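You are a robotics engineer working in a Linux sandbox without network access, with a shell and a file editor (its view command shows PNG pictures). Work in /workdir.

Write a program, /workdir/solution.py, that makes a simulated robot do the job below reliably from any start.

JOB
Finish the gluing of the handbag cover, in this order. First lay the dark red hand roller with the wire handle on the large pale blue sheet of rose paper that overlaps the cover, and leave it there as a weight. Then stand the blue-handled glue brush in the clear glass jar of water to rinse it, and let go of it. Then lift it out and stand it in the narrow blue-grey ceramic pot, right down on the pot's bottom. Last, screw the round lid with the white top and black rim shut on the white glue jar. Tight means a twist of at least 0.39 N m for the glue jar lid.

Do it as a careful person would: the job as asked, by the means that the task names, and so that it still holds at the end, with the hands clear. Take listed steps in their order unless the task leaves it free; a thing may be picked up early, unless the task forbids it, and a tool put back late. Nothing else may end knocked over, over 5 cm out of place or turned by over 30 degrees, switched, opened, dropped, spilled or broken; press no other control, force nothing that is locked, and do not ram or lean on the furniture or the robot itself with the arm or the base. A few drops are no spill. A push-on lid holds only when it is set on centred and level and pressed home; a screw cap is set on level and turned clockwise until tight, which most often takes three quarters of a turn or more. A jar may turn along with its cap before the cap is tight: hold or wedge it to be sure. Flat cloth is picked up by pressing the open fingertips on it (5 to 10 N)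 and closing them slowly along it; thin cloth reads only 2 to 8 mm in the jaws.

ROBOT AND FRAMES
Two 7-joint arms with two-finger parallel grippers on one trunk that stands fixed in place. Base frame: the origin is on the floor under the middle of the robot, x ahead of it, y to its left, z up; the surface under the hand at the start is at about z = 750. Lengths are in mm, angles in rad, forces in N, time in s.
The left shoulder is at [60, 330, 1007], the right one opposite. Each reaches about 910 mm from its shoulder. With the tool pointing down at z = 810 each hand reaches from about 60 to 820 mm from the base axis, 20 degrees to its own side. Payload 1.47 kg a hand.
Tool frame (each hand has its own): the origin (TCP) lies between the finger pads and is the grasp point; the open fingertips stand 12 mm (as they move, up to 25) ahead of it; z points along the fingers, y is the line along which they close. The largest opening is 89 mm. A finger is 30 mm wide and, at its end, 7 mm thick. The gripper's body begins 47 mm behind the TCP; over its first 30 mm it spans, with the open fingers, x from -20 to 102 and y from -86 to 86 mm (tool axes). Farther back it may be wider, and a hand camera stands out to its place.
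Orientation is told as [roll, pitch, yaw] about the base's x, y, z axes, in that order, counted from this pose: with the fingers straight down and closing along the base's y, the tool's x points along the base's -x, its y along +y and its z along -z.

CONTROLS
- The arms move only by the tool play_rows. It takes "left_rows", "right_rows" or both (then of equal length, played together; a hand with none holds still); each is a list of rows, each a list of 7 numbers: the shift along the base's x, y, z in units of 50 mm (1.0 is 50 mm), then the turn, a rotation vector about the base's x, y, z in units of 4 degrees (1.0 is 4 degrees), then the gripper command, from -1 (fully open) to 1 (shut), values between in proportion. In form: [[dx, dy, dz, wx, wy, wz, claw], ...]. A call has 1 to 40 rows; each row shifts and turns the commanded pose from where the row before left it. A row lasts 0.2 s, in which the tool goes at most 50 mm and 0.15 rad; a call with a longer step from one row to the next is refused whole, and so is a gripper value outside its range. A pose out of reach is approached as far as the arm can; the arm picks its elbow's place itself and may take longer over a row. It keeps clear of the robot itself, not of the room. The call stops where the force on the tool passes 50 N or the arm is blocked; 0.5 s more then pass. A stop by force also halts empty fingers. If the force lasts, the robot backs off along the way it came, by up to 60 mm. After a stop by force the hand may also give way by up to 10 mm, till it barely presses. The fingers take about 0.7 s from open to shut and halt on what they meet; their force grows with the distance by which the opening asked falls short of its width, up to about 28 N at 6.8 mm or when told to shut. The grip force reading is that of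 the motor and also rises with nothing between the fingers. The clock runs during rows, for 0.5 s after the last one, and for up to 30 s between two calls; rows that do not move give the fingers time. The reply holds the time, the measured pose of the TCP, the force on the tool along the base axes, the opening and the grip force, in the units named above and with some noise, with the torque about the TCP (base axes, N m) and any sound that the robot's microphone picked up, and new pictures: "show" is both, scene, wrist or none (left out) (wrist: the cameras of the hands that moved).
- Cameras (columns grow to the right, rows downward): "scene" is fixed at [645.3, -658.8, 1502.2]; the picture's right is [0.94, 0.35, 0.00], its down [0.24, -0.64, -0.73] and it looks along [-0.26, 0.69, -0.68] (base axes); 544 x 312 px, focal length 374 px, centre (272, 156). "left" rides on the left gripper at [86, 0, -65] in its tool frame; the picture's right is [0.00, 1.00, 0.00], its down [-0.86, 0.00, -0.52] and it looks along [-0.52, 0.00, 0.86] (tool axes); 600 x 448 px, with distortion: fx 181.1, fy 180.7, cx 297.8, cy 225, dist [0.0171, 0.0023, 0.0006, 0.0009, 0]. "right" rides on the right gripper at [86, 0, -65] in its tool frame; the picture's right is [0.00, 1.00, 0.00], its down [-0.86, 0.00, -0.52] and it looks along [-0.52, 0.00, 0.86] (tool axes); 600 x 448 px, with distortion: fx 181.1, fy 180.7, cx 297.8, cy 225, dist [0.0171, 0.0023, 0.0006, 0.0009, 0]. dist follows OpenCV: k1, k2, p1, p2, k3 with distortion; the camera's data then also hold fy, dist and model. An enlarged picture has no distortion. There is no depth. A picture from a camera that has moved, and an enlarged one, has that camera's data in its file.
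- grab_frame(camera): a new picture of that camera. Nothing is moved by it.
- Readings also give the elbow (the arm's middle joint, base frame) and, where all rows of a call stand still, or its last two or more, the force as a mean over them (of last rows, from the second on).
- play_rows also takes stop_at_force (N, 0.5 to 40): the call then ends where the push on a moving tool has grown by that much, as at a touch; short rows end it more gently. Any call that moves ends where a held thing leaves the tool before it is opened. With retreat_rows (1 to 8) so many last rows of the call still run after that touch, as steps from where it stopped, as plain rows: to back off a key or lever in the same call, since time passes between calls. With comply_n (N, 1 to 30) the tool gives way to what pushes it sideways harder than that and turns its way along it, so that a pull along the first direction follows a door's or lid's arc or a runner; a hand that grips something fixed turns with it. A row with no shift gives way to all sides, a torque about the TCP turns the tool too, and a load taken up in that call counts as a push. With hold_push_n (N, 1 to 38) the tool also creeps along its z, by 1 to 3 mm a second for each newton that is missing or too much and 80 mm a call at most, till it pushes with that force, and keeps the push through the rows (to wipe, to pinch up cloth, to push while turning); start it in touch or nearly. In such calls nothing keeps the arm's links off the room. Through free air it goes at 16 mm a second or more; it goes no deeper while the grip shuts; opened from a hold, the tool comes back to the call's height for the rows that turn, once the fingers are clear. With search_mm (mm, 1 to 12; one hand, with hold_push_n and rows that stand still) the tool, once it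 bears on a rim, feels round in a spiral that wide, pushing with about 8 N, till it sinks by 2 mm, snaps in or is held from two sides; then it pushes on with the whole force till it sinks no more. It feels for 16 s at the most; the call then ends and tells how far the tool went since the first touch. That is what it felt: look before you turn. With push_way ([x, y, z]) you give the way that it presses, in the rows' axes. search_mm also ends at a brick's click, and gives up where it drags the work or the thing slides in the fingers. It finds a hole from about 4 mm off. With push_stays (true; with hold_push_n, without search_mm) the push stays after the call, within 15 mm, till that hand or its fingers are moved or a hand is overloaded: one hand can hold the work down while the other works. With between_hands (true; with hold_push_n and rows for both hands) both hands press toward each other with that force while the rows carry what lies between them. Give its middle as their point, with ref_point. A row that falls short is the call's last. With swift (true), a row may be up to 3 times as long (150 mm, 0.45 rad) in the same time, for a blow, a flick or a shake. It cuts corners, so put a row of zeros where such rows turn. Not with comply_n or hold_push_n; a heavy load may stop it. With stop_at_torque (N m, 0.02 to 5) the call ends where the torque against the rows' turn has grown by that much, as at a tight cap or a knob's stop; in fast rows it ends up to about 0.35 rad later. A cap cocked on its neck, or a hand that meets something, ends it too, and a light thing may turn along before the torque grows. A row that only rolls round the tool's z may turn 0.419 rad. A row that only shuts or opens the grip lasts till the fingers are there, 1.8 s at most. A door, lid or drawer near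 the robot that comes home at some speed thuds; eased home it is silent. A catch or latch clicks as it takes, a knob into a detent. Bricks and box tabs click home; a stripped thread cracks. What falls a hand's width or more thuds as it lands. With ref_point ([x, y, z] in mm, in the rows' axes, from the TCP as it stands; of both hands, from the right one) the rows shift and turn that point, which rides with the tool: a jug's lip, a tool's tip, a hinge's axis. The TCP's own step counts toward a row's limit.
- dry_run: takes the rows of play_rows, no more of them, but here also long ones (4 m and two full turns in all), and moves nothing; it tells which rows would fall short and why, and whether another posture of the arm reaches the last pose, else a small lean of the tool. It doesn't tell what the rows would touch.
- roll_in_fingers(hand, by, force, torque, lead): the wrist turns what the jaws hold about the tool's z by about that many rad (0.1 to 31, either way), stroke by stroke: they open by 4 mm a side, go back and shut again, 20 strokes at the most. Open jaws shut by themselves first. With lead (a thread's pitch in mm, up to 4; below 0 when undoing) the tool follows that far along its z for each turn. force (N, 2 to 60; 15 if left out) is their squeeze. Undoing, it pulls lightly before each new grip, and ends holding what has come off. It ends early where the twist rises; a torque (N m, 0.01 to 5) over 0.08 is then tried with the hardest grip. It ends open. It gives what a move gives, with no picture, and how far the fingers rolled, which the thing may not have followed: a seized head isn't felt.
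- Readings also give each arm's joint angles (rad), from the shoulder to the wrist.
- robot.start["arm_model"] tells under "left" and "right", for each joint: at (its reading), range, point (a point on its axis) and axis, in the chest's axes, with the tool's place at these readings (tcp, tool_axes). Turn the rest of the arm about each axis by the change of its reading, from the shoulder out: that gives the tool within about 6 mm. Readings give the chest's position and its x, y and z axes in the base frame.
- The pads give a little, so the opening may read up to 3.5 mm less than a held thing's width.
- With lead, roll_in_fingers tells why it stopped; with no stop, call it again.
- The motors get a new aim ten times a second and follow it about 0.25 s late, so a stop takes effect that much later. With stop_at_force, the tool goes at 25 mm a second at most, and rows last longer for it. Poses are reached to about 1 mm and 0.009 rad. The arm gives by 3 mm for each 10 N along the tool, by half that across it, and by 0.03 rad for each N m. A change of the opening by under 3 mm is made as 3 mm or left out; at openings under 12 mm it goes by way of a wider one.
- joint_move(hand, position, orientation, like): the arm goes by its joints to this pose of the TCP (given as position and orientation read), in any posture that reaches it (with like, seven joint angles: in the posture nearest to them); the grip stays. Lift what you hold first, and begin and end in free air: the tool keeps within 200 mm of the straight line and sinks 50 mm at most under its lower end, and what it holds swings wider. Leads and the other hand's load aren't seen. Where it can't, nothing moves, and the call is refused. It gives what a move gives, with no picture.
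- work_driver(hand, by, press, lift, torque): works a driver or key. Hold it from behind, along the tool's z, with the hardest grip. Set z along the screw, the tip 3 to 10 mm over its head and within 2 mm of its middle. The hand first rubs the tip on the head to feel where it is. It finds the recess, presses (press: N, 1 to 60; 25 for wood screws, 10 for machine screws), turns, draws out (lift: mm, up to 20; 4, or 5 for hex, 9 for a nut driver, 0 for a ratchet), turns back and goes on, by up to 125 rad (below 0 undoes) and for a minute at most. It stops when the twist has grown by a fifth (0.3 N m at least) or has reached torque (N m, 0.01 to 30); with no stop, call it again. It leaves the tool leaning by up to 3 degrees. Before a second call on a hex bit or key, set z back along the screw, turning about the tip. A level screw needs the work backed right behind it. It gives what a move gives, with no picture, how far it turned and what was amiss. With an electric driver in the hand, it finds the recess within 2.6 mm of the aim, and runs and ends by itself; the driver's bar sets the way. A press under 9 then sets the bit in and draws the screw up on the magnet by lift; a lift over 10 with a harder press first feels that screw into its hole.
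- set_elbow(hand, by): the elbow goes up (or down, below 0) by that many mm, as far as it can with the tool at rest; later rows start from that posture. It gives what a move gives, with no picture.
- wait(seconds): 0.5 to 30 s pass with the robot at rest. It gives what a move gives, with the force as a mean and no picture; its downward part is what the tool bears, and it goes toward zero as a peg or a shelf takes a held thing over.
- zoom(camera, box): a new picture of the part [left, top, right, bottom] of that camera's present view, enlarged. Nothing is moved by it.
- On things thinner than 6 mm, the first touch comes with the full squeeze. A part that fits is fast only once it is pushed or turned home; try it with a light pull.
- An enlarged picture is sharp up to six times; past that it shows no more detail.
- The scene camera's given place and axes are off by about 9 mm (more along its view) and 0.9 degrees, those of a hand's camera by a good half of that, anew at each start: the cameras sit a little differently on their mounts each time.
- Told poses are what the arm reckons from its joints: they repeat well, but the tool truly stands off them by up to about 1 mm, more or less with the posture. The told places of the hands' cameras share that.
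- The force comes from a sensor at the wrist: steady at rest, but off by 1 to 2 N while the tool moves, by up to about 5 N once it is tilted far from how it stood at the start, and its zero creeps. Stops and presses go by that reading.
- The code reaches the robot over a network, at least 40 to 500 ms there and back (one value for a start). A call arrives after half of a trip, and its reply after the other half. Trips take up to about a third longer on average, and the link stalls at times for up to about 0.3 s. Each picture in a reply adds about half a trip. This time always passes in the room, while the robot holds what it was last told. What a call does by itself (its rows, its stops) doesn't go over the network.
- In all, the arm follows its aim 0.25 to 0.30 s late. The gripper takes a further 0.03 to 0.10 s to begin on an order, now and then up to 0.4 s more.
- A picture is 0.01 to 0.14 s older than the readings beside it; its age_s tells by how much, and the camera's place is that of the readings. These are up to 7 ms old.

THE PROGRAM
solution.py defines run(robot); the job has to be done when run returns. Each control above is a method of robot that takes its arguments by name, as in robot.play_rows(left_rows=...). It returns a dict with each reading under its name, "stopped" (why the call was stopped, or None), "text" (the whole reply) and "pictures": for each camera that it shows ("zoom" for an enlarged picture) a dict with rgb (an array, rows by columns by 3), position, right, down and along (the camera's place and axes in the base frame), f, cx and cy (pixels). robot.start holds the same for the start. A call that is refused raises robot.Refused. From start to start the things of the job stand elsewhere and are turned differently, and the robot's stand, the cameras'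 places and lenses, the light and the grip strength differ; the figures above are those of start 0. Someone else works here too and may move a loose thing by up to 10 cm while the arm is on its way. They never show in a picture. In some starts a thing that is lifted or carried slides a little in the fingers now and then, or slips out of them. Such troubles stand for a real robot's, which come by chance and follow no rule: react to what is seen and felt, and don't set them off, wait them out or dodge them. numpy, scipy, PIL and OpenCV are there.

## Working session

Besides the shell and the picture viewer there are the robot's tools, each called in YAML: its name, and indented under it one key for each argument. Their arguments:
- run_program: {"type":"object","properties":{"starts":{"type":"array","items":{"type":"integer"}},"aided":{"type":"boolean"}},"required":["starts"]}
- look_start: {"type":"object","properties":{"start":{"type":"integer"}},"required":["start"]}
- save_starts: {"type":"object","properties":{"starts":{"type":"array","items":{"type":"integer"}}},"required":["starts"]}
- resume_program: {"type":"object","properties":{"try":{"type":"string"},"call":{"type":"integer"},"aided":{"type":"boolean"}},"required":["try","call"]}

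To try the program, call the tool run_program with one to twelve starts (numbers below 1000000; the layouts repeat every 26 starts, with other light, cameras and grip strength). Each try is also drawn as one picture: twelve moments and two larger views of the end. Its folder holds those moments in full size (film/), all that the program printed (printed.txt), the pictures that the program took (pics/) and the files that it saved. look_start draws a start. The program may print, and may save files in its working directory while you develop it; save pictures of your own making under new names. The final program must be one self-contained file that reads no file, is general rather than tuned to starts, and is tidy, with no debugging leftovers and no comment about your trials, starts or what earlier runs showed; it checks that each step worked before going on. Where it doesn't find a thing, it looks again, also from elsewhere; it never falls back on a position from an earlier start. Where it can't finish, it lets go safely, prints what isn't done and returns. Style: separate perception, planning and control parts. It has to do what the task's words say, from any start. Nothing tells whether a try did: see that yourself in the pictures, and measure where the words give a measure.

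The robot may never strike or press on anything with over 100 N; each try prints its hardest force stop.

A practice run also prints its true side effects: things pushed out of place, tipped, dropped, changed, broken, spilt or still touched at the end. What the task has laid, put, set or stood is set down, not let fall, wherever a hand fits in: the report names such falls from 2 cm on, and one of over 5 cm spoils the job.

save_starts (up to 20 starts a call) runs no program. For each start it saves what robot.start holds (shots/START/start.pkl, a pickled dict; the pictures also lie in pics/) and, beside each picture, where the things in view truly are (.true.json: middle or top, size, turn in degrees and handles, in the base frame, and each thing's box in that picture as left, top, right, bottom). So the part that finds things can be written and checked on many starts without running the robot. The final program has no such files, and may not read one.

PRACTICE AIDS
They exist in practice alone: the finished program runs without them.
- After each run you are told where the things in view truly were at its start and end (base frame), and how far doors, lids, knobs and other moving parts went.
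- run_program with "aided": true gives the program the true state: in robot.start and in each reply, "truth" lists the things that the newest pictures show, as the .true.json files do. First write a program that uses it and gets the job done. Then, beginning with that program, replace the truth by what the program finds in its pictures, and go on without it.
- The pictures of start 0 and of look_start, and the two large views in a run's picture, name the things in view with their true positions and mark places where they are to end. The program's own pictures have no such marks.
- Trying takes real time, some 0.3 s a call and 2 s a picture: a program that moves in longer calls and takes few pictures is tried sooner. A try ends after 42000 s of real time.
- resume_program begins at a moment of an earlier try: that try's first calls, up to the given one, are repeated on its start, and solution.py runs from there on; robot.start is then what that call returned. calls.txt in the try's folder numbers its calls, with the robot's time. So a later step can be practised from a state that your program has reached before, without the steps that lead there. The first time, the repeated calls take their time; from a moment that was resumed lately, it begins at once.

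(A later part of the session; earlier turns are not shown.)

View /workdir/v/rinse27.png

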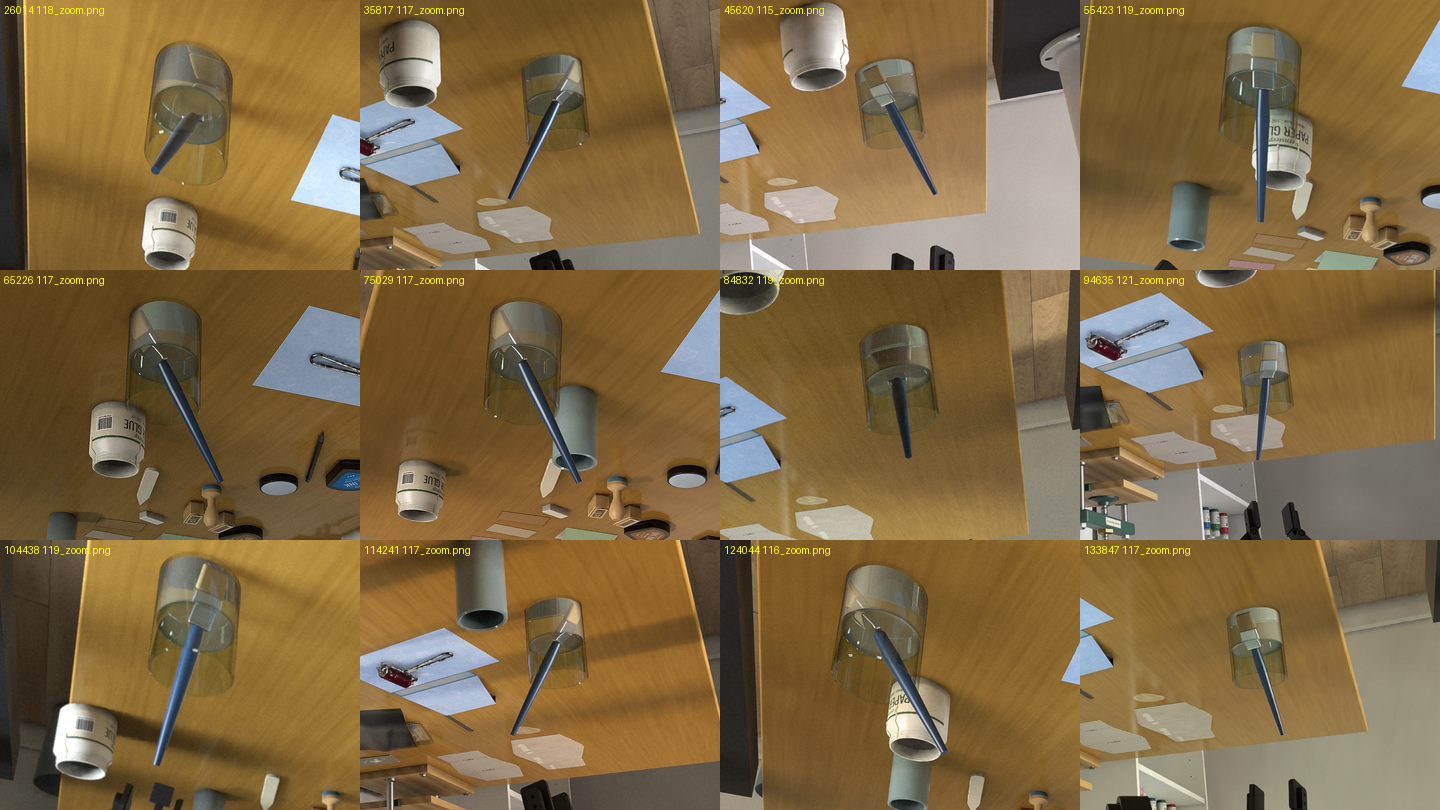

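```bash
cd /workdir; cmp solution.py runs/027_start26014/solution.py && echo "identical to the tested file"; grep -nE "open\(|pickle|truth|\.json|np\.load|imread|imwrite|TODO|debug|trial[^s]|start [0-9]|earlier run" solution.py; grep -nE "^(import|from) |print\(" solution.py; grep -nE "^# (Shapes and|Perception|Planning|Control|The job)" solution.py; sed -n 150,185p runs/027_start104438/calls.txt | cut -c1-140
```

```text
identical to the tested file
10:import itertools
11:import math
12:from collections import namedtuple
13:from contextlib import suppress
14:from functools import cache, cached_property
16:import cv2
17:import numpy as np
18:from scipy import ndimage
19:from scipy.linalg import block_diag
20:from scipy.spatial.distance import cdist
21:from scipy.spatial.transform import Rotation
1774:                print("Not done: " + "; ".join(list(steps)[index:]) + ".")
1776:        print("The job is done.")
1785:                print(f"Setback: {setback}.")
2067:        print(f"The lid has taken a twist of {twist:.2f} N m.")
35:# Shapes and geometry
268:# Perception
971:# Planning
1542:# Control
1744:# The job
150 307.5 s play_rows
151 309.5 s play_rows
152 312.6 s joint_move
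153 313.5 s play_rows
154 315.1 s play_rows
155 317.4 s play_rows
156 320.1 s joint_move
157 325.6 s joint_move
158 325.8 s grab_frame
159 328.3 s joint_move
160 328.5 s grab_frame
161 331.5 s joint_move
162 331.7 s grab_frame
163 333.9 s joint_move
164 339.5 s joint_move
165 339.6 s grab_frame
166 342.1 s joint_move
167 342.3 s grab_frame
168 345.3 s joint_move
169 345.5 s grab_frame
170 347.7 s joint_move
171 359.1 s joint_move
172 361.2 s play_rows
173 362.9 s play_rows
174 363.1 s grab_frame
175 364.3 s play_rows
176 364.7 s grab_frame
177 368.0 s play_rows
178 370.2 s play_rows
179 370.4 s grab_frame
180 377.3 s joint_move
181 379.0 s play_rows
182 380.9 s play_rows
183 381.1 s grab_frame
184 382.3 s play_rows
185 382.5 s grab_frame
```

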